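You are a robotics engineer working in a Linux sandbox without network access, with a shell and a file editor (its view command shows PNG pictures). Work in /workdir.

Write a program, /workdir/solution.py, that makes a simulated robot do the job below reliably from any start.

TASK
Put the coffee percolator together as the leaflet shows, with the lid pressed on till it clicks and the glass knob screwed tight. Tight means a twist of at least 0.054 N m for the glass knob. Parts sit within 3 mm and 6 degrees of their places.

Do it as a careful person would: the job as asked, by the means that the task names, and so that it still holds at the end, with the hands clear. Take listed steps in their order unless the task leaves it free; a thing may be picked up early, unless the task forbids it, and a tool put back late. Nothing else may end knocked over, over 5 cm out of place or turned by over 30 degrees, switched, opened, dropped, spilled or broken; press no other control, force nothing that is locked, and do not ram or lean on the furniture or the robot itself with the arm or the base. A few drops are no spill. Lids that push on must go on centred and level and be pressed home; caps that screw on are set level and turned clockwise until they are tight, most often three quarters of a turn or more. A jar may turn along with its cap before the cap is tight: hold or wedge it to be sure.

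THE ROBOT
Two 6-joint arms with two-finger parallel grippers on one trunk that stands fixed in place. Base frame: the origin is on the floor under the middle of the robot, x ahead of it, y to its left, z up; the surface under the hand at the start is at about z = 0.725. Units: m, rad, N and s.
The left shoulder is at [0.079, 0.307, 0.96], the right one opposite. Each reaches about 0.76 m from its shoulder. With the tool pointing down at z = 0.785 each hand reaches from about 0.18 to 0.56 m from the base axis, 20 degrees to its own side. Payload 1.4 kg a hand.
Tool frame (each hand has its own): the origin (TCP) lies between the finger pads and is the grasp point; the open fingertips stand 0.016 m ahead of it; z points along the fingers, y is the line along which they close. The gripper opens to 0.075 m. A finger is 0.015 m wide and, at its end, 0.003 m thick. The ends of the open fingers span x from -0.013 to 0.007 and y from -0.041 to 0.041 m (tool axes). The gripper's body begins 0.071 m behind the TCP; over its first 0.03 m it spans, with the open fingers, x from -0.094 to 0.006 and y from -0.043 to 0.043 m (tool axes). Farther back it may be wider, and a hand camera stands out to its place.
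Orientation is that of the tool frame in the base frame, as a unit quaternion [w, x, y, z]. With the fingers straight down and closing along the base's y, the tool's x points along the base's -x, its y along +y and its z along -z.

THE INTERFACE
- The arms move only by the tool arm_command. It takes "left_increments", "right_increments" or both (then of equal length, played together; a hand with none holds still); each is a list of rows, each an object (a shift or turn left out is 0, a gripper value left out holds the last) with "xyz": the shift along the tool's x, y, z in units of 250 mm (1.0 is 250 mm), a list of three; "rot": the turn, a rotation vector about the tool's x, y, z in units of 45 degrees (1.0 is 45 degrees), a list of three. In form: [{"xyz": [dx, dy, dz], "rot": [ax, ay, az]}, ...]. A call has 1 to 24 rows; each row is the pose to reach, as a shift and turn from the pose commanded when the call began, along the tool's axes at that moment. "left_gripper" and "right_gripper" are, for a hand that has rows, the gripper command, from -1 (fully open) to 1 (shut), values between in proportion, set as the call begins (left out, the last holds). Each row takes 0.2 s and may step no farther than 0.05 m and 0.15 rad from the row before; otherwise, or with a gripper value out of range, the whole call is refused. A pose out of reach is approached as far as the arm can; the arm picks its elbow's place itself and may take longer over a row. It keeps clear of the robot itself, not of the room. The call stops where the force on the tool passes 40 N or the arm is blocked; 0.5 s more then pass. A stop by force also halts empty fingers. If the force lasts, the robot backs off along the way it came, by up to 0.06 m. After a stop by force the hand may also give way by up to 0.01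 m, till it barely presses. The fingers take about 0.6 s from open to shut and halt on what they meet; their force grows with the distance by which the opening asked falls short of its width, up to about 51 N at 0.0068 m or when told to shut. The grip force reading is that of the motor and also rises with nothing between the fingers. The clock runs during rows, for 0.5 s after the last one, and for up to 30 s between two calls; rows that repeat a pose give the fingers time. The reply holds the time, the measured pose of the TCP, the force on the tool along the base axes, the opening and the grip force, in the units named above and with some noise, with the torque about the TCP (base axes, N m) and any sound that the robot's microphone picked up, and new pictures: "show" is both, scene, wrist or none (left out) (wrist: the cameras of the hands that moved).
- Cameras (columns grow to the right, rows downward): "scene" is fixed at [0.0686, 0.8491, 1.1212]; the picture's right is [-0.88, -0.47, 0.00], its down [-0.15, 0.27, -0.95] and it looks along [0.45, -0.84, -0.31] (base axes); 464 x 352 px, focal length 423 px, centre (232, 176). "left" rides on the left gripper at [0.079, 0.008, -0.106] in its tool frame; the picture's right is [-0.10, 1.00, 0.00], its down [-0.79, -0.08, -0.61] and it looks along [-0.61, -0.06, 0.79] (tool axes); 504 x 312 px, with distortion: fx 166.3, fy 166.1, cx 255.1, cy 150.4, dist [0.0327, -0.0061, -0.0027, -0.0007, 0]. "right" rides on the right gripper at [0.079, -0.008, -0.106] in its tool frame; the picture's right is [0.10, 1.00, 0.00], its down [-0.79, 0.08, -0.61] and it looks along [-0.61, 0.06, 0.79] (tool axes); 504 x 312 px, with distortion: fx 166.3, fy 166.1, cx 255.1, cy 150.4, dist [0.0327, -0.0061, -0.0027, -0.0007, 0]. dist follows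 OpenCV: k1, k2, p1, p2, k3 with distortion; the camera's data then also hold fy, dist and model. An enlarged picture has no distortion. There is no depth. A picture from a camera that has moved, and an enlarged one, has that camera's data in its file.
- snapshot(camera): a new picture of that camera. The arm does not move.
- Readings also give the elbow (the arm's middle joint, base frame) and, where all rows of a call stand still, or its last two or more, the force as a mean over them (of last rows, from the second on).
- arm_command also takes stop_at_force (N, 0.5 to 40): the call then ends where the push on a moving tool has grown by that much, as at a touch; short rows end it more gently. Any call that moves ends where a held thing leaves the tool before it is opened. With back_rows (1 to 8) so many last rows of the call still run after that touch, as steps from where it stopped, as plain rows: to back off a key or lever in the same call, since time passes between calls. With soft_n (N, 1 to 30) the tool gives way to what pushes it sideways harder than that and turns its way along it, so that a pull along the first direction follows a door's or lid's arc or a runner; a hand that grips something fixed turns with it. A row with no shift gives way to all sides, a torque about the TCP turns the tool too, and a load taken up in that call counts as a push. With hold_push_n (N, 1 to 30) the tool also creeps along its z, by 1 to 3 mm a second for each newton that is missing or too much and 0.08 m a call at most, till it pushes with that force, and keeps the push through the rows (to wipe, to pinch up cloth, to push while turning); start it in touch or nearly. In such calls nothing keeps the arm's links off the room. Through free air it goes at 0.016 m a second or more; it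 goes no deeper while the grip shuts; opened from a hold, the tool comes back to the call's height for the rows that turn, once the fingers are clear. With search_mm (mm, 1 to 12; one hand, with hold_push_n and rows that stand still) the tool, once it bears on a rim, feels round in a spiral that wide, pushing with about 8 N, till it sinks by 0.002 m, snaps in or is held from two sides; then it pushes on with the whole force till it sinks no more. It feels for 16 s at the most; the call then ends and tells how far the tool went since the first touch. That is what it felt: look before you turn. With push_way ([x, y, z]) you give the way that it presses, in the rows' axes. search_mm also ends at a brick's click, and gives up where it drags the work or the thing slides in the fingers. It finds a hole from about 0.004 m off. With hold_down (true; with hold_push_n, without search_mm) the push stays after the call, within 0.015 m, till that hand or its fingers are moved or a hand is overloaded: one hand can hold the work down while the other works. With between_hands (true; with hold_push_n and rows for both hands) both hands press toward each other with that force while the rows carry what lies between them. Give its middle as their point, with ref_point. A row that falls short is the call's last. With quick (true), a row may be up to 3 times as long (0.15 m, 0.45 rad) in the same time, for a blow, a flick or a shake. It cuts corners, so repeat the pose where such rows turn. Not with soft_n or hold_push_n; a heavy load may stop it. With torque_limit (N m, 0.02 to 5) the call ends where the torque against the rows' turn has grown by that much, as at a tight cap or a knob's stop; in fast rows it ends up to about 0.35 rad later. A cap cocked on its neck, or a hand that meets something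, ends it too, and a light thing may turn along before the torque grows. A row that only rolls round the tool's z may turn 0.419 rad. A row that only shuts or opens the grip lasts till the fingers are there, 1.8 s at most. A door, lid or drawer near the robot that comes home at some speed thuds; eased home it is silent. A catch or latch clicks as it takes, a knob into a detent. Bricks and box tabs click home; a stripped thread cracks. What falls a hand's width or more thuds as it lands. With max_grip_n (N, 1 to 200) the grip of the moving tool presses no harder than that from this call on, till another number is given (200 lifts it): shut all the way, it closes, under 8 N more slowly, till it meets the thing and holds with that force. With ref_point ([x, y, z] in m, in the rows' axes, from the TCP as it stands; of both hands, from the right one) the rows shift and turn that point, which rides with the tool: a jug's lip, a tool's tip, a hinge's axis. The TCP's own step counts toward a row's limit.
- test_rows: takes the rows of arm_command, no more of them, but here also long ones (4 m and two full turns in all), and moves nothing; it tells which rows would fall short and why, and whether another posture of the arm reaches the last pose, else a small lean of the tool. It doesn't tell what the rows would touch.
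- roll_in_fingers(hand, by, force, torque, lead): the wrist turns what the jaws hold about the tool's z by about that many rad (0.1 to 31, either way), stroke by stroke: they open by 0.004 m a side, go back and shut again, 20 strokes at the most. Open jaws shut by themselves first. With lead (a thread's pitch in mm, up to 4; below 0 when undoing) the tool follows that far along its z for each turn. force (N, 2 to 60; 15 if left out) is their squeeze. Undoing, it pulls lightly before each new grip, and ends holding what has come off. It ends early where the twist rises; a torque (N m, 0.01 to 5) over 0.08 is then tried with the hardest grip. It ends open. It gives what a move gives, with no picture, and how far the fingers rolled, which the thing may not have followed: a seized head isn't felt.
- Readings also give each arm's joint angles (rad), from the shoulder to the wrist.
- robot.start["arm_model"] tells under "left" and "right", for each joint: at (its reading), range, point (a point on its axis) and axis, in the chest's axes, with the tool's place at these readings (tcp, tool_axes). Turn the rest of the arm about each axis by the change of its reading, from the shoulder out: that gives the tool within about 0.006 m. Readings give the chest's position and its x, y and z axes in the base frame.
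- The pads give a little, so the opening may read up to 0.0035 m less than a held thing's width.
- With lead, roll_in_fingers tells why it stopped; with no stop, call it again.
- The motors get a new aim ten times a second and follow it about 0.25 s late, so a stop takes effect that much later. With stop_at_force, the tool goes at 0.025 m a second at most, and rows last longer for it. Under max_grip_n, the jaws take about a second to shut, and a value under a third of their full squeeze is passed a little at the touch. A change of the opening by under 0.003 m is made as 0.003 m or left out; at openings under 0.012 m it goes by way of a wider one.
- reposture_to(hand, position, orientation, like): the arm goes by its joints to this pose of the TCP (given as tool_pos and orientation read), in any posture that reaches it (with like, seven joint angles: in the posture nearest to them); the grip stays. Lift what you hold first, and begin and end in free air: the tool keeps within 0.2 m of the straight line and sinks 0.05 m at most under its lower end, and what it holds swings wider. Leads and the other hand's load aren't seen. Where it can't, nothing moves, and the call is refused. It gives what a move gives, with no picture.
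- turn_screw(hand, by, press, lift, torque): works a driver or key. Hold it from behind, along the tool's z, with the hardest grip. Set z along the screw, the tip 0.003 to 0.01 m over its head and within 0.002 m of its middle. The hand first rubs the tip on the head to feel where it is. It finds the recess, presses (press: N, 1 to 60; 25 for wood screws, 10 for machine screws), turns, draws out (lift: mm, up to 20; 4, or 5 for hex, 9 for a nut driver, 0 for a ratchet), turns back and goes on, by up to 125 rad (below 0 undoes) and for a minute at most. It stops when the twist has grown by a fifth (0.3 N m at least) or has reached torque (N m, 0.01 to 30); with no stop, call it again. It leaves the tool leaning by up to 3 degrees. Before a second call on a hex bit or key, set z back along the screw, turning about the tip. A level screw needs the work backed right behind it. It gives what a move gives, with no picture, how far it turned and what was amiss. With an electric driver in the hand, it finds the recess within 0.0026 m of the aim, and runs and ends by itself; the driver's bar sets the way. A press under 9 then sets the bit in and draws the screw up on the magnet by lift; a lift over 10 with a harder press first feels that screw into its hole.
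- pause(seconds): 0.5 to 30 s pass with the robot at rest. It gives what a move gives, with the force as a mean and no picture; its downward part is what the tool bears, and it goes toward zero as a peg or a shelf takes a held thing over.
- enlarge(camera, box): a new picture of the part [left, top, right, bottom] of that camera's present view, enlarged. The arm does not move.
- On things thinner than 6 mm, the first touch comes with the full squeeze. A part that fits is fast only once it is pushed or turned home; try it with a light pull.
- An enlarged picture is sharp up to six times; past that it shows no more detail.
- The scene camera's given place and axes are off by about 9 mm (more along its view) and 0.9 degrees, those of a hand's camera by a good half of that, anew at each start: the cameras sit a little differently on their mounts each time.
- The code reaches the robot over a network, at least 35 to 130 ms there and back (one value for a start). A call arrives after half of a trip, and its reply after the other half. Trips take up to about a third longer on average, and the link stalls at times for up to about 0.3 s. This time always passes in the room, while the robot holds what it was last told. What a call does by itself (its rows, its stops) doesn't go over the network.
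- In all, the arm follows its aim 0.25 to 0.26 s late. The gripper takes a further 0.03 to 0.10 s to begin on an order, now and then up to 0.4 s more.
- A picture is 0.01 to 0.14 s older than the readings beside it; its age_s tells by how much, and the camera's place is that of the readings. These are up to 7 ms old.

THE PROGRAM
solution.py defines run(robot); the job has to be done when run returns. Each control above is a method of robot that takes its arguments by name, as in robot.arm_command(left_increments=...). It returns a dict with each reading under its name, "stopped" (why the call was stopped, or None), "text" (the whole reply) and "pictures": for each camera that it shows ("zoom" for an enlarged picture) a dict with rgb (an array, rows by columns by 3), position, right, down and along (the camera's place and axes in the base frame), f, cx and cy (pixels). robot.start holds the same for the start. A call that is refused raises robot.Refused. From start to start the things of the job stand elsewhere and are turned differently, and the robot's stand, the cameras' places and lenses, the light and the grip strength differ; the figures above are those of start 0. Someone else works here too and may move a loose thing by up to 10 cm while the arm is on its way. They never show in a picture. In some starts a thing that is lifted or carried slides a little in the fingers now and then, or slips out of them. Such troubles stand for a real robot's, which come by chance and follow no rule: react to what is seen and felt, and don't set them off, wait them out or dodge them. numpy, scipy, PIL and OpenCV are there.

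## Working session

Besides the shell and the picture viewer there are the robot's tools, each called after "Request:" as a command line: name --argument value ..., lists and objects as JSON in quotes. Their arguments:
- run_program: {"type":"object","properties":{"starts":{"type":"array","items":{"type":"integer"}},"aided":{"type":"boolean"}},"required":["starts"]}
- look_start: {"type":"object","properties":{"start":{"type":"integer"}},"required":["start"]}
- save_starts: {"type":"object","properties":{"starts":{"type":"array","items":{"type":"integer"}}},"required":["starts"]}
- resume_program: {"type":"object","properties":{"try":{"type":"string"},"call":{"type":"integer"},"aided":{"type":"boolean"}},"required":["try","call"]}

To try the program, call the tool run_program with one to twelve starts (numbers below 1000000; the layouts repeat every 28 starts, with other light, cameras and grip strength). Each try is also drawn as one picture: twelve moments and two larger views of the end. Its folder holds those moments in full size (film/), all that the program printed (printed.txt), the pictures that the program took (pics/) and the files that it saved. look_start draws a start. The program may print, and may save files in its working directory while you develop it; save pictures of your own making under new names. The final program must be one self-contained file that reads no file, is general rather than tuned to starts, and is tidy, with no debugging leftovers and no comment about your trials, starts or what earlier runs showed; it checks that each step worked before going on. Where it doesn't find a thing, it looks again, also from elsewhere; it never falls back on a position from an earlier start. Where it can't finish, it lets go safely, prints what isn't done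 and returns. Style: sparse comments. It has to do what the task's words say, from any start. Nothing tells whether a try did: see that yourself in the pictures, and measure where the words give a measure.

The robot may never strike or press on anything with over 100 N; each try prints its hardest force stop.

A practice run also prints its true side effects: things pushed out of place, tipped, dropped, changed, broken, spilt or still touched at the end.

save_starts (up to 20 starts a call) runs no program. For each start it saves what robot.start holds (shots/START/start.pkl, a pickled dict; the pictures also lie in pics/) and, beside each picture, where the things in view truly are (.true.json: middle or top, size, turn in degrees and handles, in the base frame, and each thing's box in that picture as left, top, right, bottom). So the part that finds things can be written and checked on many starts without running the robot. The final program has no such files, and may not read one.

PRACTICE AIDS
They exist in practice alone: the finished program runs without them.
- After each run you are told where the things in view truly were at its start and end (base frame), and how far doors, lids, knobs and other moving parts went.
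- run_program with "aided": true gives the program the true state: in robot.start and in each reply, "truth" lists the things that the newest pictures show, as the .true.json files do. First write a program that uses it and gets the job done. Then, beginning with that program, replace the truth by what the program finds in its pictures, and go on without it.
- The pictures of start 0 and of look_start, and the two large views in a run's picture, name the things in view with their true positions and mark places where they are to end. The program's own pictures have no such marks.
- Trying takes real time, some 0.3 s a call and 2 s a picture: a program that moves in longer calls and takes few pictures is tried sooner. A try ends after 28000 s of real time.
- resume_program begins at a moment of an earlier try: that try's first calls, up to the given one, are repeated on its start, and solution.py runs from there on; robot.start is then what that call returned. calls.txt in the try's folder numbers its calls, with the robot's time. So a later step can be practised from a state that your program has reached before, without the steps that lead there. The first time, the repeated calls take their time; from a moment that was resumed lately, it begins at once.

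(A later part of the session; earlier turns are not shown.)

```bash
cd /workdir; cat src/g_hands.py
```

```text
# ---------------------------------------------------------------- handling

def bring(pose, here, there):
    """The tool pose that keeps the same hold on a body after it has gone from here to there."""
    R = swing(here.axis, there.axis)
    return Pose(there.p + R @ (pose.p - here.p), R @ pose.R)


def note(*words):
    pass


class Hands:
    """Finding, taking and putting down the loose parts."""

    def __init__(self, robot):
        self.rig = Rig(robot)
        self.left, self.right = self.arms = tuple(self.rig.arms.values())
        self.world = World()
        self.planner = Planner(self.world, self.rig.arms)
        self.leads, self.rounds = {}, 0

    def photograph(self):
        """A round of pictures of the table, each round from slightly other places."""
        views, swerve = [], 7 * np.sin(2.2 * self.rounds)
        self.rounds += 1
        for reach, bearing, *rest in SURVEY:
            self.rig.move_both({arm: survey_pose(arm.hand, reach, bearing + swerve, *rest) for arm in self.arms})
            views += [arm.snapshot() for arm in self.arms]
        return views

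    def calibrate(self):
        fingers = {arm: [] for arm in self.arms}
        for k, (place, gap) in enumerate(((6, 0.03), (0, 0.06), (2, 0.04), (7, 0.05))):
            self.rig.move_both({arm: survey_pose(arm.hand, *SURVEY[place]) for arm in self.arms})
            for arm in self.arms:
                arm.grip(gap)
                tips = np.array([[0, side * arm.gap() / 2, z] for side in (-1, 1) for z in (0.016, -0.005)])
                fingers[arm].append(arm.zoom(carried(arm.pose(), tips), 0.02))
                arm.grip(OPEN)
            if k and min([calibrate_mount(fingers[arm], arm.calibration) for arm in self.arms]) > 0.5:
                break
        views = []
        for _ in range(3):
            views += self.photograph()
            misfit = calibrate(views, [arm.calibration for arm in self.arms])
            note('calibration', k, misfit)
            if misfit < 2.5 * MM:
                break
        align_arms(views, [arm.calibration for arm in self.arms])
        self.take_stock(views[-2 * len(SURVEY):])

    def take_stock(self, views):
        self.world.table = Table(views)
        self.leads = find_leads(self.world, views)
        self.world.find_handle(views)
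        note('stock', views)

    def look_around(self):
        for arm in self.arms:
            self.park(arm)
            arm.grip(OPEN)
        self.take_stock(self.photograph())

    def travel(self, arm, goal, but=None):
        path = self.world.route(arm, goal, but)
        arm.follow(path + path[-1:])

    def park(self, arm):
        goal = survey_pose(arm.hand, *PARK)
        if norm(arm.pose().p - goal.p) > 0.03:
            self.travel(arm, goal)
        arm.move_on()

    def best_pose(self, arm, held, bodies, gap, back=0.04):
        options = [poses_for(held, body, 5 if body.lying else 15) for body in bodies]
        costs = [self.world.rate(arm, poses, gap, body, back=back) + angle(body.axis, bodies[0].axis) / 5
                 for poses, body in zip(options, bodies)]
        k, j = np.unravel_index(np.argmin(costs), np.shape(costs))
        if not np.isfinite(costs[k][j]):
            raise Trouble(f"there is no free pose for the {held.shape.name}")
        return Pose(options[k].p[j], options[k].R[j])

    def ground(self, arm, view, seen, spot):
        """Set a fitted part down at this spot of the map, and the hand with it. The smaller the part, the less
        its distance is to be trusted: what it lacks in height is shared between that and the hand's height."""
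        surface = self.world.table.rest(seen.shifted((spot - seen.middle) * [1, 1, 0]))
        if seen.shape in (SPRING, KNOB):
            if abs(seen.axis[2]) > 0.985:
                seen = seen.moved(about(seen.middle, rotvec(swing(seen.axis, np.sign(seen.axis[2]) * UP))))
            doubt = (seen.middle - view.p) * 0.3 * MM / seen.shape.radius
            seen = seen.shifted((surface - seen.lowest) * doubt * doubt[2] / (doubt[2] ** 2 + (3 * MM) ** 2))
        body = self.world.bodies[seen.shape] = seen.shifted(spot - seen.middle).set_on(surface)
        arm.correct(Pose(body.p - seen.p, np.eye(3)))
        return body

    def feel_table(self, arm):
        """Touch the table with the fingertips to learn how high the hand truly is."""
        arm.touch_down()
        middles, radii = hand_balls(arm.gap())
        points = carried(arm.pose(), middles)
        error = min(((points[:, 2] - radii - self.world.table.height(points, room)).min() for room in (-5 * MM, 5 * MM)), key=abs)
        note('felt', error * 1000)
        arm.correct(Pose(-np.clip(error, -9 * MM, 9 * MM) * UP, np.eye(3)))

    def examine(self, lead):
        """Look closely at a place where a part may be. Returns the best fit there."""
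        shape, body, sights = lead.shape, lead, []
        self.world.bodies[shape] = lead
        for arm in self.arms:
            arm.move_on()
        looks = ((15, 0.0), (40, 0.8)) if shape in (SPRING, KNOB) or lead.lying else ((38, 0.0),)
        for k, (slant, turned) in enumerate(looks):
            points = {arm: self.world.viewpoint(arm, body.middle, 0.17 + shape.height / 2, slant, shape, turned=turned)
                      for arm in (self.arms if k == 0 else [arm])}
            arm = min(points, key=lambda arm: points[arm][1] - 1.5 * (arm is self.left))
            if not np.isfinite(points[arm][1]):
                return Body(shape, lead.p, lead.axis)
            self.park(arm.other)
            self.travel(arm, points[arm][0])
            arm.grip(OPEN)
            families = resting(body, self.world.table)
            view = arm.zoom(body.hull(), 0.06 if shape is STEM and lead.lying and not k else 0.028)
            fits = [locate(family, [view], Doubt(0.008 if k else 0.017, 7, 4 * MM, 2), self.world.around(shape)) for family in families]
            sights.append((view, fits))
            scores = np.mean([[fit.score for fit in fits] for _, fits in sights], 0)
            view, body = max(((view, fits[scores.argmax()]) for view, fits in sights), key=lambda sight: sight[1].score)
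            note('examine', arm.hand, view, body, lead, np.round([fit.score for fit in fits], 2))
        body.score = scores.max()
        if body.score < SEEN:
            return body
        offset = self.world.table.offset(view, body.middle, [body, *self.world.around(shape)])
        note('offset', offset * 1000, self.world.table.map.pick(self.world.table.on_board, body.middle + offset) * 1000)
        return self.ground(arm, view, body, body.middle + offset)

    def inspect(self, shape, count):
        """Find a part at one of its likeliest places."""
        fits = []
        for lead in self.leads[shape][:count]:
            fits.append(self.examine(lead))
            if fits[-1].score > 0.62:
                break
        body = self.world.bodies[shape] = max(fits, key=lambda fit: fit.score - 0.03 * fits.index(fit))
        if body.score < SEEN:
            raise Trouble(f"the {shape.name} is not where it was seen")
        if shape is SPRING and norm((body.middle - self.world.bodies[KNOB].middle)[:2]) < 0.02:
            self.leads[KNOB].pop(0)
            self.world.bodies[KNOB] = self.leads[KNOB][0]
        return body

    def pick(self, arm, body, grip, lean):
        shape = body.shape
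        in_pot = self.world.in_pot(body.middle)
        held, gap = holding(shape, grip, lean), opening(shape, grip)
        pose = self.best_pose(arm, held, [body], gap)
        away = UP if in_pot else retreat(pose)
        self.park(arm.other)
        self.travel(arm, shifted(pose, 0.045 * away))
        arm.grip(gap)
        for back, shift in ((0.045, 0.018), (0.015, 4 * MM)):
            if shape is SPRING and back < 0.04 and not in_pot:
                arm.move(shifted(pose, (body.lowest + 8 * MM - (pose.p + pose.R @ TIP)[2]) * UP), 6 * MM)
                self.feel_table(arm)
            arm.settle(shifted(pose, back * away), 1.5 * MM)
            view = arm.zoom(body.hull(), 1.3 * shift)
            doubt = Doubt(shift, 7 if 20 < body.tilt < 170 else 3, 2 * MM + shift / 4, 2)
            seen = follow_up(body, [view], doubt, doubt._replace(off_shift=2 * MM + 0.6 * shift), self.world.around(shape))
            note('sight', arm.hand, view, seen, body)
            if seen.score < SEEN - 0.05:
                raise Trouble(f"the {shape.name} is not where it was seen")
            seen = seen if in_pot else self.ground(arm, view, seen, body.middle)
            pose, body = bring(pose, body, seen), seen
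        arm.settle(pose, 0.8 * MM, 4 * MM)
        arm.grip(0)
        note('gripped', arm.gap() * 1000, (arm.pose().p - pose.p) * 1000)
        if abs(arm.gap() - shape.grips[grip, 1] + MM) > 3 * MM:
            raise Trouble(f"the grip on the {shape.name} missed")
        arm.held, arm.taken = held.shifted((pose.p - arm.pose().p) @ pose.R * [1, 0, 1]), body
        self.world.bodies.pop(shape, None)
        self.raise_load(arm)

    def raise_load(self, arm):
        """Lift the held part off the table or out of the pot, and measure it."""
        if not self.world.in_pot(arm.load().middle):
            self.lift(arm, arm.pose())
            return self.check_hold(arm)
        for _ in range(2):
            rise = (self.world.pot.p - arm.load().p)[2] + STAGE[arm.held.shape]
            arm.move(shifted(arm.pose(), max(rise, 0) * UP), 8 * MM)
            self.check_hold(arm)

    def check_hold(self, arm, views=None):
        """Measure how the part lies in the fingers; it may have slid down or swung."""
        shape, hull = arm.held.shape, arm.load().hull()
        if arm.gap() < 4 * MM:
            raise Trouble(f"the {shape.name} slipped out of the fingers")
        views = views or [arm.zoom(np.vstack([hull, hull - 0.01 * UP]), 8 * MM)]
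        tool, others = views[0].tool, self.world.around(shape)
        guess = between_pads(arm.held).moved(tool)
        tip, hinge = tool.p + tool.R @ TIP, tool.R[:, 1]
        body = follow_up(guess, views, Doubt(0.8 * MM, 0.5, 0.5 * MM, 1, hinge), Doubt(4 * MM, 6, MM, 2, hinge), others)
        if body.score < 0.62:
            down = hinge * hinge[2] - UP
            slid = [guess.shifted(d * down) for d in np.arange(0, np.clip(guess.hull()[:, 2].max() - tip[2], MM, 0.03), 6 * MM)]
            swung = [guess.moved(about(tip, hinge * np.radians(a))) for a in range(-40, 41, 10) if a]
            other = locate(slid + swung, views, Doubt(5 * MM, 6, MM, 2, hinge), others)
            body = other if other.score > body.score + 0.08 else body
        note('held', arm.hand, views, body, guess)
        if body.score < 0.3:
            raise Trouble(f"the {shape.name} is not in the fingers as it was")
        arm.held = body.moved(invert(tool))

    def release(self, arm):
        body, pose = arm.load(), arm.pose()
        arm.held = None
        self.world.bodies[body.shape] = body
        self.withdraw(arm, pose)

    def withdraw(self, arm, pose):
        """Open the fingers a little and lift the hand clear."""
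        arm.grip(min(arm.gap() + 0.009, OPEN))
        self.lift(arm, pose)

    def lift(self, arm, pose):
        if self.world.in_pot(pose.p):
            arm.move(shifted(pose, max(self.world.pot.p[2] + 0.2 - pose.p[2], 0.03) * UP), 8 * MM)
        elif pose.p[2] < TABLE + 0.17:
            arm.move(shifted(pose, 0.04 * retreat(pose)), 8 * MM)

    def put_down(self, arm, place):
        shape = place.shape
        self.planner.shunned.append(place.middle)
        arm.move_on()
        leaning = [Body(shape, place.p, place.axis + np.tan(np.radians(tilt)) * place.R @ level(way)).set_on(place.lowest)
                   for tilt in range(5, SLACK.get(shape, 0) + 6, 5) for way in np.arange(12) * np.pi / 6]
        pose = self.best_pose(arm, arm.held, [place] + leaning, arm.gap() + 0.009)
        goal = arm.held.moved(pose)
        self.park(arm.other)
        self.travel(arm, shifted(pose, 0.04 * retreat(pose)))
        self.check_hold(arm)
        pose = bring(pose, arm.held.moved(pose), goal)
        arm.settle(shifted(pose, 13 * MM * UP), 2 * MM, 8 * MM)
        arm.touch_down()
        note('put down', (arm.pose().p - pose.p) * 1000)
        self.release(arm)
        self.world.bodies[shape] = place
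        self.planner.shunned.pop()

    def fetch(self, shape, count):
        """Get a part into the left hand, held the way it goes in."""
        body = self.inspect(shape, count)
        for _ in range(6):
            body, arm, grip, lean, place = self.planner.plan(body)
            note('plan', arm.hand, grip, lean, place and (place.p.round(3), place.axis.round(2)))
            self.pick(arm, body, grip, lean)
            if not place:
                return
            self.put_down(arm, place)
            self.leads[shape] = [place]
            body = self.inspect(shape, 1)
        raise Trouble(f"the {shape.name} could not be brought upright")

    def empty_hands(self):
        """Set down what is still held, and lift the hands clear."""
        for arm in self.arms:
            if arm.held and arm.gap() > 4 * MM:
                self.raise_load(arm)
                self.put_down(arm, self.planner.way_out(arm))
            else:
                arm.held = None
                self.withdraw(arm, arm.pose())
```

```bash
cd /workdir; cat src/h_job.py src/i_run.py
```

```text
# ---------------------------------------------------------------- assembly

class Job(Hands):
    def __init__(self, robot):
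        super().__init__(robot)
        self.over_pot = False  # whether the part in work may have been left in the pot
        self.turned = 0.0
        self.tight = False

    def register(self, arm, also=(), shift=4 * MM, whole=False):
        """A picture of the pot or of its mouth, which also tells exactly where this hand is beside the pot."""
        pot = self.world.pot
        rim = pot.at(POT.height) + 0.05 * level(np.arange(12) * np.pi / 6)
        view = arm.zoom(np.vstack([pot.hull() if whole else rim - 0.02 * UP, rim, pot.top, *also]), shift + 3 * MM)
        covers = self.world.around(POT) + ([self.left.load()] if self.left.held else [])
        seen = locate([pot], [view], Doubt(shift, 1 + 100 * shift if whole else 0.04, 0.4 * shift), covers)
        note('pot', arm.hand, view, seen, pot)
        if seen.score < 0.38:
            raise Trouble("the pot is not where it was seen")
        if arm is self.left:
            self.world.move_pot((seen.top - pot.top) * [1, 1, 0])
        R = swing(seen.axis, UP)
        arm.correct(Pose(self.world.pot.top - R @ seen.top, R))
        view.place()
        return view

    def both_views(self, also=(), afresh=False):
        """One picture from the working hand and one from the side."""
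        if afresh:
            self.register(self.left, shift=0.02, whole=True)
            goal, _ = self.world.viewpoint(self.right, self.world.pot.at(0.15), 0.31, 64, POT, ahead=(14, 20), turned=0.15)
            if norm(self.right.pose().p - goal.p) > 0.05:
                self.travel(self.right, goal)
                self.right.grip(OPEN)
            self.register(self.right, shift=0.02, whole=True)
        return [self.register(arm, also) for arm in self.arms]

    def find_stem(self, views):
        guess = self.world.bodies[STEM]
        covers = self.world.around(STEM) + ([self.left.load()] if self.left.held else [])
        stem = follow_up(guess, views, Doubt(0.8 * MM, 0.5, MM), Doubt(4 * MM, 3, MM), covers)
        note('stem', '', views, stem, guess)
        if stem.score > 0.35:
            self.world.bodies[STEM] = stem

    def measure(self, afresh=False):
        views = self.both_views([self.left.load().hull()], afresh)
        self.check_hold(self.left, views)
        if self.left.held.shape is SPRING or (self.left.held.shape in THREADED and self.height() > 0.162):
            self.find_stem(views)

    def height(self):
        return (self.left.load().p - self.world.pot.p)[2]

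    def miss(self):
        """How far the held part's foot is to the side of the pot's middle, or of the stem's tip that it has yet to pass."""
        over_tip = self.left.held.shape in THREADED and self.height() > STEM_TIP - 8 * MM
        return (self.left.load().p - (self.world.bodies[STEM].top if over_tip else self.world.pot.p)) * [1, 1, 0]

    def stage(self, shape):
        """Hold the part over the pot and measure it from two sides."""
        arm = self.left
        if not self.world.in_pot(arm.load().middle):
            arm.move_on()
        pose = self.best_pose(arm, arm.held, [self.world.seat(shape, STAGE[shape] - SEAT[shape])], arm.gap(), back=0)
        self.travel(arm, pose)
        self.over_pot = True
        self.measure(afresh=True)

    def centre(self, height, tolerance):
        arm = self.left
        foot = Body(arm.held.shape, arm.load().p - self.miss() + (height - self.height()) * UP)
        arm.settle(bring(arm.pose(), arm.load(), foot), tolerance, 8 * MM, arm.held.p)

    def aim(self, height, tolerance=0.7 * MM):
        """Centre the held part, upright and with its foot at this height, until the pictures agree."""
        arm = self.left
        for k in range(7):
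            self.centre(height, 0.8 * tolerance)
            if arm.held.shape is STEM:
                self.register(arm, whole=True)
            else:
                self.measure()
            note('aim', self.miss()[:2] * 1000, (self.height() - height) * 1000, arm.load().tilt)
            if norm(self.miss()) < tolerance + 0.1 * MM * k and abs(self.height() - height) < 2 * MM and arm.load().tilt < 2:
                return
        if norm(self.miss()) > 2.5 * MM:
            raise Trouble(f"the {arm.held.shape.name} could not be centred")

    def lower(self, height, step):
        """Go down step by step. Where the part meets something, ease off and return False."""
        arm = self.left
        start, drop = arm.pose(), self.height() - height
        for depth in np.linspace(0, drop, int(abs(drop) / step) + 2)[1:]:
            arm.move(shifted(start, -depth * UP), 3 * MM)
            lag = arm.pose().p - start.p + depth * UP
            if norm(lag) > 4.5 * MM:
                note('blocked', self.height() * 1000, lag * 1000, arm.reading('ft_force'))
                arm.move(shifted(arm.pose(), (abs(lag[2]) + MM) * UP), 3 * MM)
                return False
        return True

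    def enter(self, over, inside, limit):
        """Aim at one height and go down to another, until the part is seen to have got below the limit."""
        arm = self.left
        for _ in range(4):
            self.aim(over)
            self.lower(inside, 6 * MM)
            self.measure()
            note('entered', self.height() * 1000, self.miss()[:2] * 1000, arm.load().tilt)
            if self.height() < limit and norm(self.miss()) < 4.5 * MM and arm.load().tilt < (8 if arm.held.shape is SPRING else 4):
                return
            self.raise_load(arm)
            self.measure(afresh=True)
        raise Trouble(f"the {arm.held.shape.name} does not go in")

    def depth(self):
        """The lowest that the held part's foot can go while the opened fingers stay clear."""
        arm, shape = self.left, self.left.held.shape
        heights = SEAT[shape] + np.arange(0, 0.07, MM)
        middles, radii = hand_balls(arm.gap() + 0.009)
        points = carried(arm.pose(), middles) + (heights - self.height())[:, None, None] * UP
        walls = [self.world.pot] + [self.world.bodies[s] for s in self.world.fitted if s is BASKET]
        return heights[np.argmax(np.min([gap_to(body, points, radii) for body in walls], 0) > 2 * MM)]

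    def stand_stem(self):
        """Hold the stem's base just over the well in the pot's floor, into which it settles when let go."""
        self.centre(STAGE[STEM], 2 * MM)
        for height, tolerance in ((0.08, 2 * MM), (0.02, 2 * MM), (SEAT[STEM] + 5 * MM, 0.5 * MM)):
            if not self.lower(height, 8 * MM):
                return
            self.aim(height, tolerance)

    def thread(self):
        """Pass the held part over the stem's tip and down to its seat."""
        shape = self.left.held.shape
        self.enter(STEM_TIP + (7 if shape is SPRING else 5) * MM, STEM_TIP - 13 * MM, STEM_TIP - 8 * MM)
        depth = max(self.depth(), SEAT[shape] + 2.5 * MM)
        if self.lower(depth, 8 * MM):
            self.centre(depth, 0.6 * MM)

    def press_lid(self):
        arm = self.left
        self.enter(0.141, 0.133, 0.1362)
        arm.press(2)
        for force in (16, 21, 27):
            sound = str(arm.press(force, 14, self.bearing()).get("heard"))
            clicked = "snap" in sound or "click" in sound
            if clicked:
                break
        arm.press(2, 20, self.bearing())
        if not clicked:
            self.check_hold(arm)
            if self.height() > SEAT[LID] + 2 * MM:
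                raise Trouble("the lid does not click")

    def bearing(self):
        """The way to push on the pot: the soft arm gives way outward, so the push leans inward."""
        return unit(-UP - 0.42 * level(heading("left", self.world.pot.p)))

    def look_in_pot(self, shape):
        """The part as it lies at or over its seat, or None."""
        self.travel(self.left, self.world.viewpoint(self.left, self.world.pot.at(0.12), 0.21, 25, POT)[0])
        self.world.bodies.pop(shape, None)
        views = self.both_views([self.world.seat(shape).hull()], afresh=True)
        guesses = [self.world.seat(shape, over) for over in np.arange(0, STAGE[shape] - SEAT[shape], 8 * MM)[:1 if shape is STEM else 9]]
        body = locate(guesses, views, Doubt({STEM: 3, SPRING: 0.6}.get(shape, 1.5) * MM, 3, 3 * MM), self.world.around(shape))
        note('seated', '', views, body, guesses[0])
        if body.score < SEEN + 0.1:
            return None
        self.world.bodies[shape] = body
        if shape in THREADED:
            self.find_stem(views)
        return body

    def is_seated(self, body):
        aside, over, tilt = {STEM: (2.5, 3, 1.2), SPRING: (5, 15, 15)}.get(body.shape, (3, 3.5, 6))
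        off = (body.middle - self.world.seat(body.shape).middle) / MM
        return norm(off[:2]) < aside and abs(off[2]) < over and body.tilt < tilt

    def install(self, shape, attempt):
        """Fit one part; where it ends askew in the pot, take it up and fit it again."""
        if shape in self.world.fitted:
            return
        body = self.look_in_pot(shape) if self.over_pot or (attempt in (2, 4) and shape is not KNOB) else None
        for _ in range(4):
            self.over_pot = False
            if body and self.is_seated(body):
                return self.record(shape)
            if body:
                self.pick(self.left, body, 0, 20)
            else:
                self.fetch(shape, 1 + attempt)
            self.stage(shape)
            if shape is KNOB:
                self.enter(0.167, 0.159, 0.1618)
                return self.record(shape)
            if shape is LID:
                self.press_lid()
                self.record(shape)
                self.left.held = None
                return self.withdraw(self.left, self.left.pose())
            self.stand_stem() if shape is STEM else self.thread()
            note('foot', (self.left.load().p - self.world.pot.p) * 1000)
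            self.release(self.left)
            body = self.look_in_pot(shape)
            if not body:
                raise Trouble(f"the {shape.name} is not to be seen in the pot")
        raise Trouble(f"the {shape.name} is not in its place")

    def record(self, shape):
        world = self.world
        world.fitted.append(shape)
        self.over_pot = False
        if shape is LID:
            world.bodies = {s: body for s, body in world.bodies.items() if s not in world.fitted}
            world.bodies[POT] = Body(COVERED, world.pot.p)
        elif shape is not STEM:
            world.bodies[shape] = world.seat(shape)

    def stroke_start(self):
        """The pose in which the handiest clockwise stroke on the knob begins."""
        knob = self.world.seat(KNOB, 2 * MM)
        poses = poses_for(holding(KNOB, 0, 20), knob, 6)
        cost = self.world.rate(self.left, poses, 0.045, knob, back=0)
        start = np.argmin(np.sum([np.roll(cost, k) for k in range(11)], 0))
        return Pose(poses.p[start], poses.R[start])

    def twist(self, degrees, step, **options):
        """Turn the gripped knob clockwise. Returns whether the torque stopped it."""
        arm, start = self.left, self.left.pose()
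        path = [arm.calibration.joints(compose(about(self.world.pot.p, -np.radians(a) * UP), start))
                for a in np.linspace(0, degrees, int(degrees / step) + 1)[1:]]
        stopped = arm.command(arm.rows(path + path[-1:]), **options)["stopped"]
        self.turned -= np.degrees(rotvec(arm.pose().R @ start.R.T)[2])
        note('twist', self.turned, stopped and stopped[:40], arm.gap(), arm.reading('ft_force'), arm.reading('moment'))
        if stopped and "torque" not in stopped:
            raise Trouble("the hand was stopped on the knob")
        return bool(stopped)

    def stroke(self):
        """Grip the knob, bear down on it to hold the pot, and turn. Returns whether it is tight."""
        arm = self.left
        arm.grip(0.046)
        arm.move(self.stroke_start())
        self.register(arm)
        arm.settle(self.stroke_start(), 0.8 * MM)
        arm.grip(0, 30)
        if abs(arm.gap() - 0.03) > 3 * MM:
            if arm.gap() < 0.02:
                self.world.fitted.remove(KNOB)
            raise Trouble("the grip on the knob missed")
        arm.move(shifted(arm.pose(), 5 * MM * self.bearing()))
        if not self.twist(60, 6, torque_limit=TORQUE):
            return False
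        # A stop by torque springs back a little, so the last turn is a plain one, in which the pot slips.
        self.twist(10, 2)
        self.rig.call("pause", seconds=1.5)
        note('proof', arm.reading('moment'))
        return arm.reading("moment")[2] > TORQUE

    def screw_knob(self, attempt):
        arm = self.left
        self.install(KNOB, attempt)
        note('=====', 'screw')
        if arm.held:
            arm.held = None
            arm.press(3)
            self.twist(30, 6)
        else:
            self.travel(arm, shifted(self.stroke_start(), 0.04 * UP))
            self.register(arm, shift=0.02, whole=True)
        self.tight = any(self.stroke() for _ in range(20))
        if not self.tight:
            raise Trouble("the knob does not get tight")

    def persist(self, step, *arguments):
        """Try a step until it works, taking stock after each failure."""
        for attempt in range(6):
            try:
                if attempt:
                    self.empty_hands()
                    self.look_around()
                return step(*arguments, attempt)
            except Exception as trouble:
                note('TROUBLE', trouble)
                last = trouble
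        raise last

    def assemble(self):
        self.calibrate()
        for shape in PARTS[:-1]:
            note('=====', shape.name)
            self.persist(self.install, shape)
            note('fitted', shape)
        note('=====', 'knob')
        self.persist(self.screw_knob)

    def stand_back(self):
        """Set down what is still held, or else just let it go, and bring both hands clear."""
        with suppress(Exception):
            self.empty_hands()
        for arm in self.arms:
            with suppress(Exception):
                if arm.held:
                    arm.touch_down()
                    self.release(arm)
                self.park(arm)
            with suppress(Exception):
                arm.grip(OPEN)

    def undone(self):
        steps = [f"fitting the {shape.name}" for shape in PARTS if shape not in self.world.fitted]
        return steps + ["screwing the knob tight"] * (not self.tight)


def run(robot):
    job = Job(robot)
    try:
        job.assemble()
    except Exception as trouble:
        print(f"Stopped: {trouble}. Not done: {', '.join(job.undone())}.")
    else:
        print("The percolator is put together: the lid is pressed home and the knob is tight.")
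    job.stand_back()
```

```bash
cd /workdir; cat src/c1_fit.py src/c2_parts.py
```

```text
# ---------------------------------------------------------------- fitting round parts to edges

class Shape:
    """A solid of revolution (mm): its section, the circles that show as edges, the walls that show in outline."""
    GRAIN = 0.25 * MM
    PAD = 160

    def __init__(self, name, section, circles=(), walls=(), grips=(), blur=0.0, texture=0.0, clear=False, underside=()):
        self.name, self.blur, self.texture, self.clear = name, blur * MM, texture * MM, clear
        self.underside = MM * np.array(underside or circles)
        self.section, self.circles, self.walls, self.grips = (np.array(v, float) * MM for v in (section, circles, walls, grips))
        self.radius, self.height = self.section.max(0)
        air = np.ones((int(self.height / self.GRAIN) + 2 * self.PAD, int(self.radius / self.GRAIN) + self.PAD), np.uint8)
        cv2.fillPoly(air, [np.round(self.section / self.GRAIN + [0, self.PAD]).astype(np.int32)], 0)
        self.field = cv2.distanceTransform(air, cv2.DIST_L2, 5) * self.GRAIN

    def distance(self, local):
        """How far these points are from the solid: 0 inside, and too little beyond 40 mm."""
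        r, z = np.hypot(local[..., 0], local[..., 1]) / self.GRAIN + 0.5, local[..., 2] / self.GRAIN + self.PAD + 0.5
        row, column = np.clip(z, 0, len(self.field) - 1), np.minimum(r, self.field.shape[1] - 1)
        return self.field[row.astype(int), column.astype(int)] + 0.7 * self.GRAIN * np.hypot(z - row, r - column)

    def from_above(self, eye):
        """Whether this eye sees the upper edges; a clear shape then shows those inside it as well."""
        return eye[2] > 0.35 * self.clear * norm(eye)

    def edges(self, eye):
        """Points, tangents and outward nudges of all edges as seen from this point, in the shape's frame."""
        points, tangents, nudges = [], [], []
        for r, z in self.circles if self.from_above(eye) else self.underside:
            a = np.linspace(0, 2 * np.pi, int(12 + 1500 * r), endpoint=False)
            points.append(r * level(a) + z * UP)
            tangents.append(level(a + np.pi / 2))
            nudges.append(np.zeros((len(a), 3)))
        for r0, z0, r1, z1 in self.walls:
            c = (r0 + (r1 - r0) * (eye[2] - z0) / (z1 - z0)) / max(norm(eye[:2]), 1e-6)
            for side in (-1, 1) if abs(c) < 0.95 else ():
                out = level(np.arctan2(eye[1], eye[0]) + side * np.arccos(c))
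                foot, top = r0 * out + z0 * UP, r1 * out + z1 * UP
                n = int(np.clip(norm(top - foot) / (2.5 * MM), 4, 24))
                points.append(foot + (top - foot) * ((np.arange(n) + 0.5) / n)[:, None])
                tangents.append(np.tile(unit(top - foot), (n, 1)))
                nudges.append(np.tile(0.5 * MM * out, (n, 1)))
        return np.vstack(points), np.vstack(tangents), np.vstack(nudges)


class Body:
    """A shape at a place: p is the middle of its foot."""

    def __init__(self, shape, p, axis=UP, score=0.0):
        self.shape, self.p, self.axis, self.score = shape, np.array(p, float), unit(np.array(axis, float)), score
        self.R = swing(UP, self.axis)

    def at(self, height):
        return self.p + height * self.axis

    @property
    def middle(self):
        return self.at(self.shape.height / 2)

    @property
    def top(self):
        return self.at(self.shape.height)

    @property
    def tilt(self):
        return angle(self.axis, UP)

    @property
    def lying(self):
        return 45 < self.tilt < 135

    @property
    def lowest(self):
        r, z = self.shape.section.T
        return self.p[2] + (z * self.axis[2] - r * norm(self.axis[:2])).min()

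    def moved(self, motion):
        return Body(self.shape, motion.p + motion.R @ self.p, motion.R @ self.axis, self.score)

    def shifted(self, by):
        return Body(self.shape, self.p + by, self.axis, self.score)

    def set_on(self, z):
        return self.shifted((z - self.lowest) * UP)

    def distance(self, points):
        return self.shape.distance((points - self.p) @ self.R)

    def hull(self):
        ring = level(np.linspace(0, 2 * np.pi, 16, endpoint=False))
        return self.p + np.vstack([r * ring + z * UP for r, z in self.shape.section]) @ self.R.T

    def outline(self, view, others=()):
        """The edge points that this view can show, with their tangents."""
        eye = (view.p - self.p) @ self.R
        points, tangents, nudges = (v @ self.R.T for v in self.shape.edges(eye))
        points = points + self.p
        rays = (points + nudges)[:, None] + unit(view.p - points)[:, None] * np.arange(MM, 0.11, 0.6 * MM)[:, None]
        blocked = np.zeros(len(points), bool)
        for tool, gap in filter(None, [(view.tool, view.gap), view.other_hand]):
            blocked |= in_fingers((rays[:, ::3] - tool.p) @ tool.R, gap, 1.2 * MM).any(1)
        for body in (*others, self):
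            if not body.shape.clear or (body is self and not self.shape.from_above(eye)):
                blocked |= (body.distance(rays) == 0).sum(1) > 1
        return points[~blocked], tangents[~blocked]


def in_fingers(local, gap, room):
    x, y, z = local[..., 0], np.abs(local[..., 1]) - gap / 2, local[..., 2]
    far, near, thick = (np.interp(-z, -FINGER[:, 0], FINGER[:, k]) for k in (1, 2, 3))
    return (z < FINGER[0, 0] + room) & (x > far - room) & (x < near + room) & (y > -room) & (y < thick + room)


def normals(view, points, tangents):
    uv = view.project(points)
    along = unit(view.project(points + 1e-4 * tangents) - uv)
    return uv, along[:, ::-1] * [1, -1]


def directions(tones, sigma):
    """Edge directions as doubled angles, with a strength that levels off."""
    gx, gy = (cv2.Sobel(tones, cv2.CV_32F, dx, 1 - dx, scale=sigma / 8) for dx in (1, 0))
    xx, yy, xy = (gx * gx).mean(2), (gy * gy).mean(2), (gx * gy).mean(2)
    return np.dstack([xx - yy, 2 * xy]) / (xx + yy + 0.03 ** 2)[..., None]


def edge_field(view, sigma):
    return directions(view.tones(sigma), sigma)


def sweep(view, field, points, tangents, shifts):
    """How well the outline lies on edges after each shift."""
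    keep = slice(None, None, len(points) // 130 + 1)
    points, tangents = points[keep], tangents[keep]
    n = normals(view, points, tangents)[1]
    doubled = np.c_[n[:, 0] ** 2 - n[:, 1] ** 2, 2 * n[:, 0] * n[:, 1]]
    uv = view.project(points + shifts[:, None])
    return (sample(field, uv) * doubled).sum(2).mean(1)


def find_edges(view, points, tangents, reach, sigma, faint=False):
    """For each point: its normal, the offset (px) to the best edge along it, and that edge's strength.
    Faint edges count too if asked for, but then only where they run the right way."""
    uv, n = normals(view, points, tangents)
    step = sigma / 2
    s = np.arange(-int(reach / step) - 3, int(reach / step) + 4) * step
    tones = view.tones(0.8 * sigma)
    strips = [sample(tones, (uv + n[:, ::-1] * [t, -t] * sigma)[:, None] + n[:, None] * s[:, None]) for t in (-2, 0, 2)]
    strip, skew = sum(strips) / 3, ((strips[2] - strips[0])[:, 2:-2] ** 2).mean(2)
    slope = np.sqrt(((strip[:, 2:] - strip[:, :-2]) ** 2).mean(2))
    before, here, after = slope[:, :-2], slope[:, 1:-1], slope[:, 2:]
    strength = here ** 2 / (here ** 2 + (0.5 * skew + 0.013 ** 2 if faint else 0.03 ** 2)) * ((here >= before) & (here > after))
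    s = s[2:-2]
    k = np.arange(len(uv)), (strength * here ** 0.2 * np.exp(-(s / reach) ** 2)).argmax(1)
    bend = np.minimum(2 * (before[k] - 2 * here[k] + after[k]), -1e-9)
    offset = s[k[1]] + step * np.clip((before[k] - after[k]) / bend, -0.5, 0.5)
    return uv, n, offset, strength[k] * view.contains(uv, 3)


# How far a guess may be off: in a plane and out of it, each as a shift (m) and a tilt (degrees).
Doubt = namedtuple("Doubt", "shift tilt off_shift off_tilt normal", defaults=(90, UP))


def refine(body, views, doubt, reach=2 * MM, others=(), prior=None):
    """Pull a body onto the edges in the views."""
    prior = prior or body
    pivot = body.shape.height / 2
    for width in reach * np.array([1, 0.7, 0.45, 0.3, 0.15, 0, 0]):
        data, found, total = [], 0.0, 0
        for view in views:
            points, tangents = body.outline(view, others)
            pixel = view.pixel(body.middle)
            if len(points) < 8 or pixel <= 0:
                continue
            fine = max(1.0, body.shape.blur / pixel)
            span = max(width / pixel, 2.2 * fine)
            uv, n, offset, strength = find_edges(view, points, tangents, span, max(1.0, span / 5), body.shape.clear)
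            motions = [*np.eye(3), *(np.cross(e, points - body.at(pivot)) for e in body.R.T[:2])]
            J = np.stack([((view.project(points + 1e-5 * m) - uv) * n).sum(1) / 1e-5 for m in motions], 1)
            data.append((J, offset, strength, span))
            found += (strength * np.exp(-(offset / (1.5 * fine)) ** 2)).sum()
            total += max(view.contains(uv, 3).sum(), 0.6 * len(uv))
        if not data:
            return Body(body.shape, body.p, body.axis)
        across, hinge = np.outer(doubt.normal, doubt.normal), np.cross(doubt.normal, prior.axis) @ body.R[:, :2]
        stiffness = block_diag((np.eye(3) - across) / doubt.shift ** 2 + across / doubt.off_shift ** 2,
                               np.eye(2) / np.radians(doubt.tilt) ** 2 + np.outer(hinge, hinge) / np.radians(doubt.off_tilt) ** 2)
        off = np.r_[body.at(pivot) - prior.at(pivot), np.cross(prior.axis, body.axis) @ body.R[:, :2]]
        x = np.zeros(5)
        for _ in range(4):
            H, g = stiffness, -stiffness @ off
            for J, offset, strength, span in data:
                w = 0.3 * strength / ((0.3 * span) ** 2 + (offset - J @ x) ** 2)
                H, g = H + J.T @ (J * w[:, None]), g + J.T @ (w * offset)
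            x = np.linalg.solve(H, g)
        axis = turn(body.R[:, :2] @ x[3:]) @ body.axis
        body = Body(body.shape, body.at(pivot) + x[:3] - pivot * axis, axis, found / total)
    return body


def peaks(scores, places, apart, count):
    chosen = []
    for k in np.argsort(-scores)[:2000]:
        if not chosen or norm(places[chosen] - places[k]).min() > apart:
            chosen.append(k)
            if len(chosen) == count:
                break
    return chosen


def lattice(reach, step):
    axes = [np.arange(-int(r / step), int(r / step) + 1) * step for r in reach]
    return np.stack(np.meshgrid(*axes, indexing="ij"), -1).reshape(-1, 3)


def coil_likeness(body, view):
    """From 0 to 1: whether fine stripes cover this body, run round it, and leave its bore clear."""
    sight, pixel = unit(body.middle - view.p), max(view.pixel(body.middle), 0.05 * MM)
    grid = lattice([0.011, 0.011, 0], 0.7 * MM) @ swing(UP, sight).T
    points, inner = body.middle + grid, norm(grid) < 5 * MM
    apart = body.distance(points[:, None] + sight * np.arange(-0.012, 0.012, 0.7 * MM)[:, None]).min(1)
    grey = view.tones(0.7).mean(2)
    detail = cv2.GaussianBlur(np.abs(grey - cv2.GaussianBlur(grey, (0, 0), max(0.5 * MM / pixel, 1.4))), (0, 0), 0.6 * MM / pixel)
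    striped = np.clip((sample(detail, view.project(points)[None])[0] - 0.015) / 0.035, 0, 1)
    side = unit(np.cross(body.axis, sight))
    steps = 0.4 * MM * np.array([np.cross(side, sight), side])[:, None]
    lengthwise, crosswise = ((sample(grey, view.project(points[inner] + steps))
                              - sample(grey, view.project(points[inner] - steps))) ** 2).mean(1)
    askew = max(crosswise - 0.6 * lengthwise, 0) / (crosswise + lengthwise + 1e-4) * (1 - (body.axis @ sight) ** 2)
    bore = inner & (apart > 1.5 * MM)
    return min(striped[apart == 0].mean() / 0.65, 1) ** 2 * (1 - 0.8 * striped[bore].sum() / (bore.sum() + 5)) * max(1 - 2 * askew, 0.2)


def locate(guesses, views, doubt, others=(), starts=3):
    """The best fit near any of these guesses."""
    first, texture = views[0], guesses[0].shape.texture
    if texture:
        views = [v.with_texture(texture / v.pixel(guesses[0].middle)) for v in views]
    reach = 1.5 * np.array([doubt.shift, doubt.shift, doubt.off_shift])
    step = max(reach[0] / 12, 0.8 * MM)
    shifts = lattice(reach / [1, 1, 2], step) * [1, 1, 2] @ swing(UP, doubt.normal).T
    fields = [edge_field(v, np.clip(0.6 * step / v.pixel(guesses[0].middle), 1, 12)) for v in views]
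    options = []
    for guess in guesses:
        outlines = [guess.outline(v, others) for v in views]
        scores = sum((sweep(v, f, *o, shifts) for v, f, o in zip(views, fields, outlines) if len(o[0]) > 8), 0 * shifts[:, 0])
        options += [(scores[k], guess, shifts[k]) for k in peaks(scores, shifts, 2.5 * step, starts)]
    options.sort(key=lambda option: -option[0])
    fits = [refine(guess.shifted(shift), views, doubt, max(1.5 * step, guess.shape.radius / 12), others, guess)
            for _, guess, shift in options[:starts + len(guesses) // 4]]
    for body in fits if texture else ():
        body.score *= coil_likeness(body, first)
    return max(fits, key=lambda body: body.score)


def follow_up(body, views, slight, great, others):
    """Fit a body that has most likely not moved: a fit farther off must be clearly better."""
    near, far = (locate([body], views, doubt, others) for doubt in (slight, great))
    return far if far.score > near.score + 0.06 else near


# ---------------------------------------------------------------- the parts
# A grip is its height on the part, the width there, and how far it lies behind the fingertips; the first is best.

ENDWISE = -1  # in place of a height: the part is gripped by its two ends
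POT = Shape("pot", [(0, 0), (52.4, 0), (47.5, 132), (48.1, 132), (48.1, 135), (45.1, 135), (49.5, 5), (0, 5)],
            [(48.1, 135), (45.1, 135), (52.4, 0)], [(52.4, 2, 47.5, 130)])
COVERED = Shape("pot", [(0, 0), (52.4, 0), (47.5, 132), (49.5, 134.3), (49.5, 136.3), (15.9, 148), (15.9, 161), (11.5, 161),
                        (11.5, 146), (0, 146)],
                [(49.5, 136.3), (15.9, 161), (11.5, 161), (15.9, 148), (52.4, 0)], [(52.4, 2, 47.5, 125), (15.9, 149, 15.9, 160)])
HANDLE = MM * np.array([(66, 121), (79, 118), (88, 104), (87, 85), (87, 67), (86, 50)])
SPOUT = MM * np.array([(-57, 45), (-64, 66), (-70, 88), (-77, 109), (-86, 126)])
STEM = Shape("pump stem", [(0, 0), (24, 0), (24, 1.5), (4.4, 11), (4.4, 58), (8.5, 58), (8.5, 60), (4.4, 60), (4.4, 139),
                           (3.3, 142), (0, 142)],
             [(24.1, 1), (8.5, 59.8), (2.3, 142)], [(4.45, 13, 4.45, 56), (4.45, 62, 4.45, 138)],
             [(126, 9, 10), (85, 9, 5), (110, 9, 3), (42, 9, 7), (1, 48, 7)])
SPRING = Shape("spring", [(5.6, 0), (7.1, 0), (7.1, 16), (5.6, 16)],
               [(7.1, 15), (5.6, 15), (7.1, 0.5)], [(7.1, 1, 7.1, 15)], [(12.5, 15, 4), (8, 15, 3), (8, 15, 1.5), (ENDWISE, 16.5, 3)],
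               blur=0.3, texture=4, underside=[(7.1, 1), (5.6, 1), (7.1, 15.5)])
BASKET = Shape("basket", [(5, 0), (31, 0), (33.9, 2.7), (34.9, 38), (35.9, 38), (35.9, 40), (33.2, 40), (32, 3), (7.5, 3),
                          (7.5, 34), (6.6, 37), (5, 37)],
               [(35.9, 40), (33.2, 40), (33.9, 2.7), (6.6, 37), (5, 37)], [(33.9, 4, 34.9, 37)], [(27, 15, 8)])
DISC = Shape("filter disc", [(9.4, 0), (28.4, 0), (28.4, 2.4), (12.3, 2.4), (12.3, 11), (9.4, 11)],
             [(28.4, 1.9), (12.3, 2.4), (12.3, 11), (9.4, 11)], [(12.3, 3, 12.3, 10)], [(8.5, 25, 2), (9.5, 25, 2)])
PLATE = Shape("spreader plate", [(5.2, 0), (31, 0), (31, 5), (37.4, 5), (37.4, 6.9), (8.9, 6.9), (8.9, 18), (6.5, 18), (5.2, 16.4)],
              [(37.4, 6.9), (8.9, 18), (5.2, 16.4), (8.9, 6.9)], [(8.9, 8, 8.9, 17)], [(14, 18, 3), (15, 18, 3)])
LID = Shape("lid", [(11.5, 18), (42, 6), (42, 0), (44.5, 0), (44.5, 6.3), (49.5, 6.3), (49.5, 8.3), (15.9, 20), (15.9, 33), (11.5, 33)],
            [(49.5, 8.3), (15.9, 33), (11.5, 33), (15.9, 20)], [(15.9, 21, 15.9, 32)], [(28, 32, 4), (29, 32, 4)])
KNOB = Shape("glass knob", [(0, 0), (10, 0), (10, 7), (15.4, 7), (15.3, 20), (11.5, 28), (5, 31), (0, 31)],
             [(10.1, 7), (15.2, 7), (11.4, 27.8)],
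             [(10.4, 1, 10.4, 6.5), (15.2, 8, 15.1, 20), (15.1, 20, 11.4, 27.8), (11.4, 27.8, 4.8, 31)],
             [(16, 31, 6), (15, 31, 5), (ENDWISE, 31, 5)], blur=0.5, clear=True,
             underside=[(10.2, 0.3), (15.2, 7), (11.4, 27.8), (4.8, 31)])
PARTS = (STEM, SPRING, BASKET, DISC, PLATE, LID, KNOB)
THREADED = (SPRING, BASKET, DISC, PLATE)
SEEN = 0.42  # the least score of a fit that counts as the part
TORQUE = 0.1  # N m, well over the 0.054 that counts as tight

# The height of each part's foot over the pot's foot once it is in place.
SEAT = {STEM: 4 * MM, SPRING: 65 * MM, BASKET: 81 * MM, DISC: 84 * MM, PLATE: 115 * MM, LID: 128 * MM, KNOB: 154 * MM}
# The same, where the part waits to be measured before it goes in.
STAGE = {STEM: 143 * MM, SPRING: 160 * MM, BASKET: 170 * MM, DISC: 170 * MM, PLATE: 172 * MM, LID: 165 * MM, KNOB: 180 * MM}
STEM_TIP = SEAT[STEM] + STEM.height
# The tilts (degrees) at which a part can come to rest.
RESTS = {STEM: (0, 98), SPRING: (0, 90), KNOB: (0, 52, 90, 116, 156, 180)}
# How many degrees off a part may be when it is put down.
SLACK = {SPRING: 15, KNOB: 10}
```

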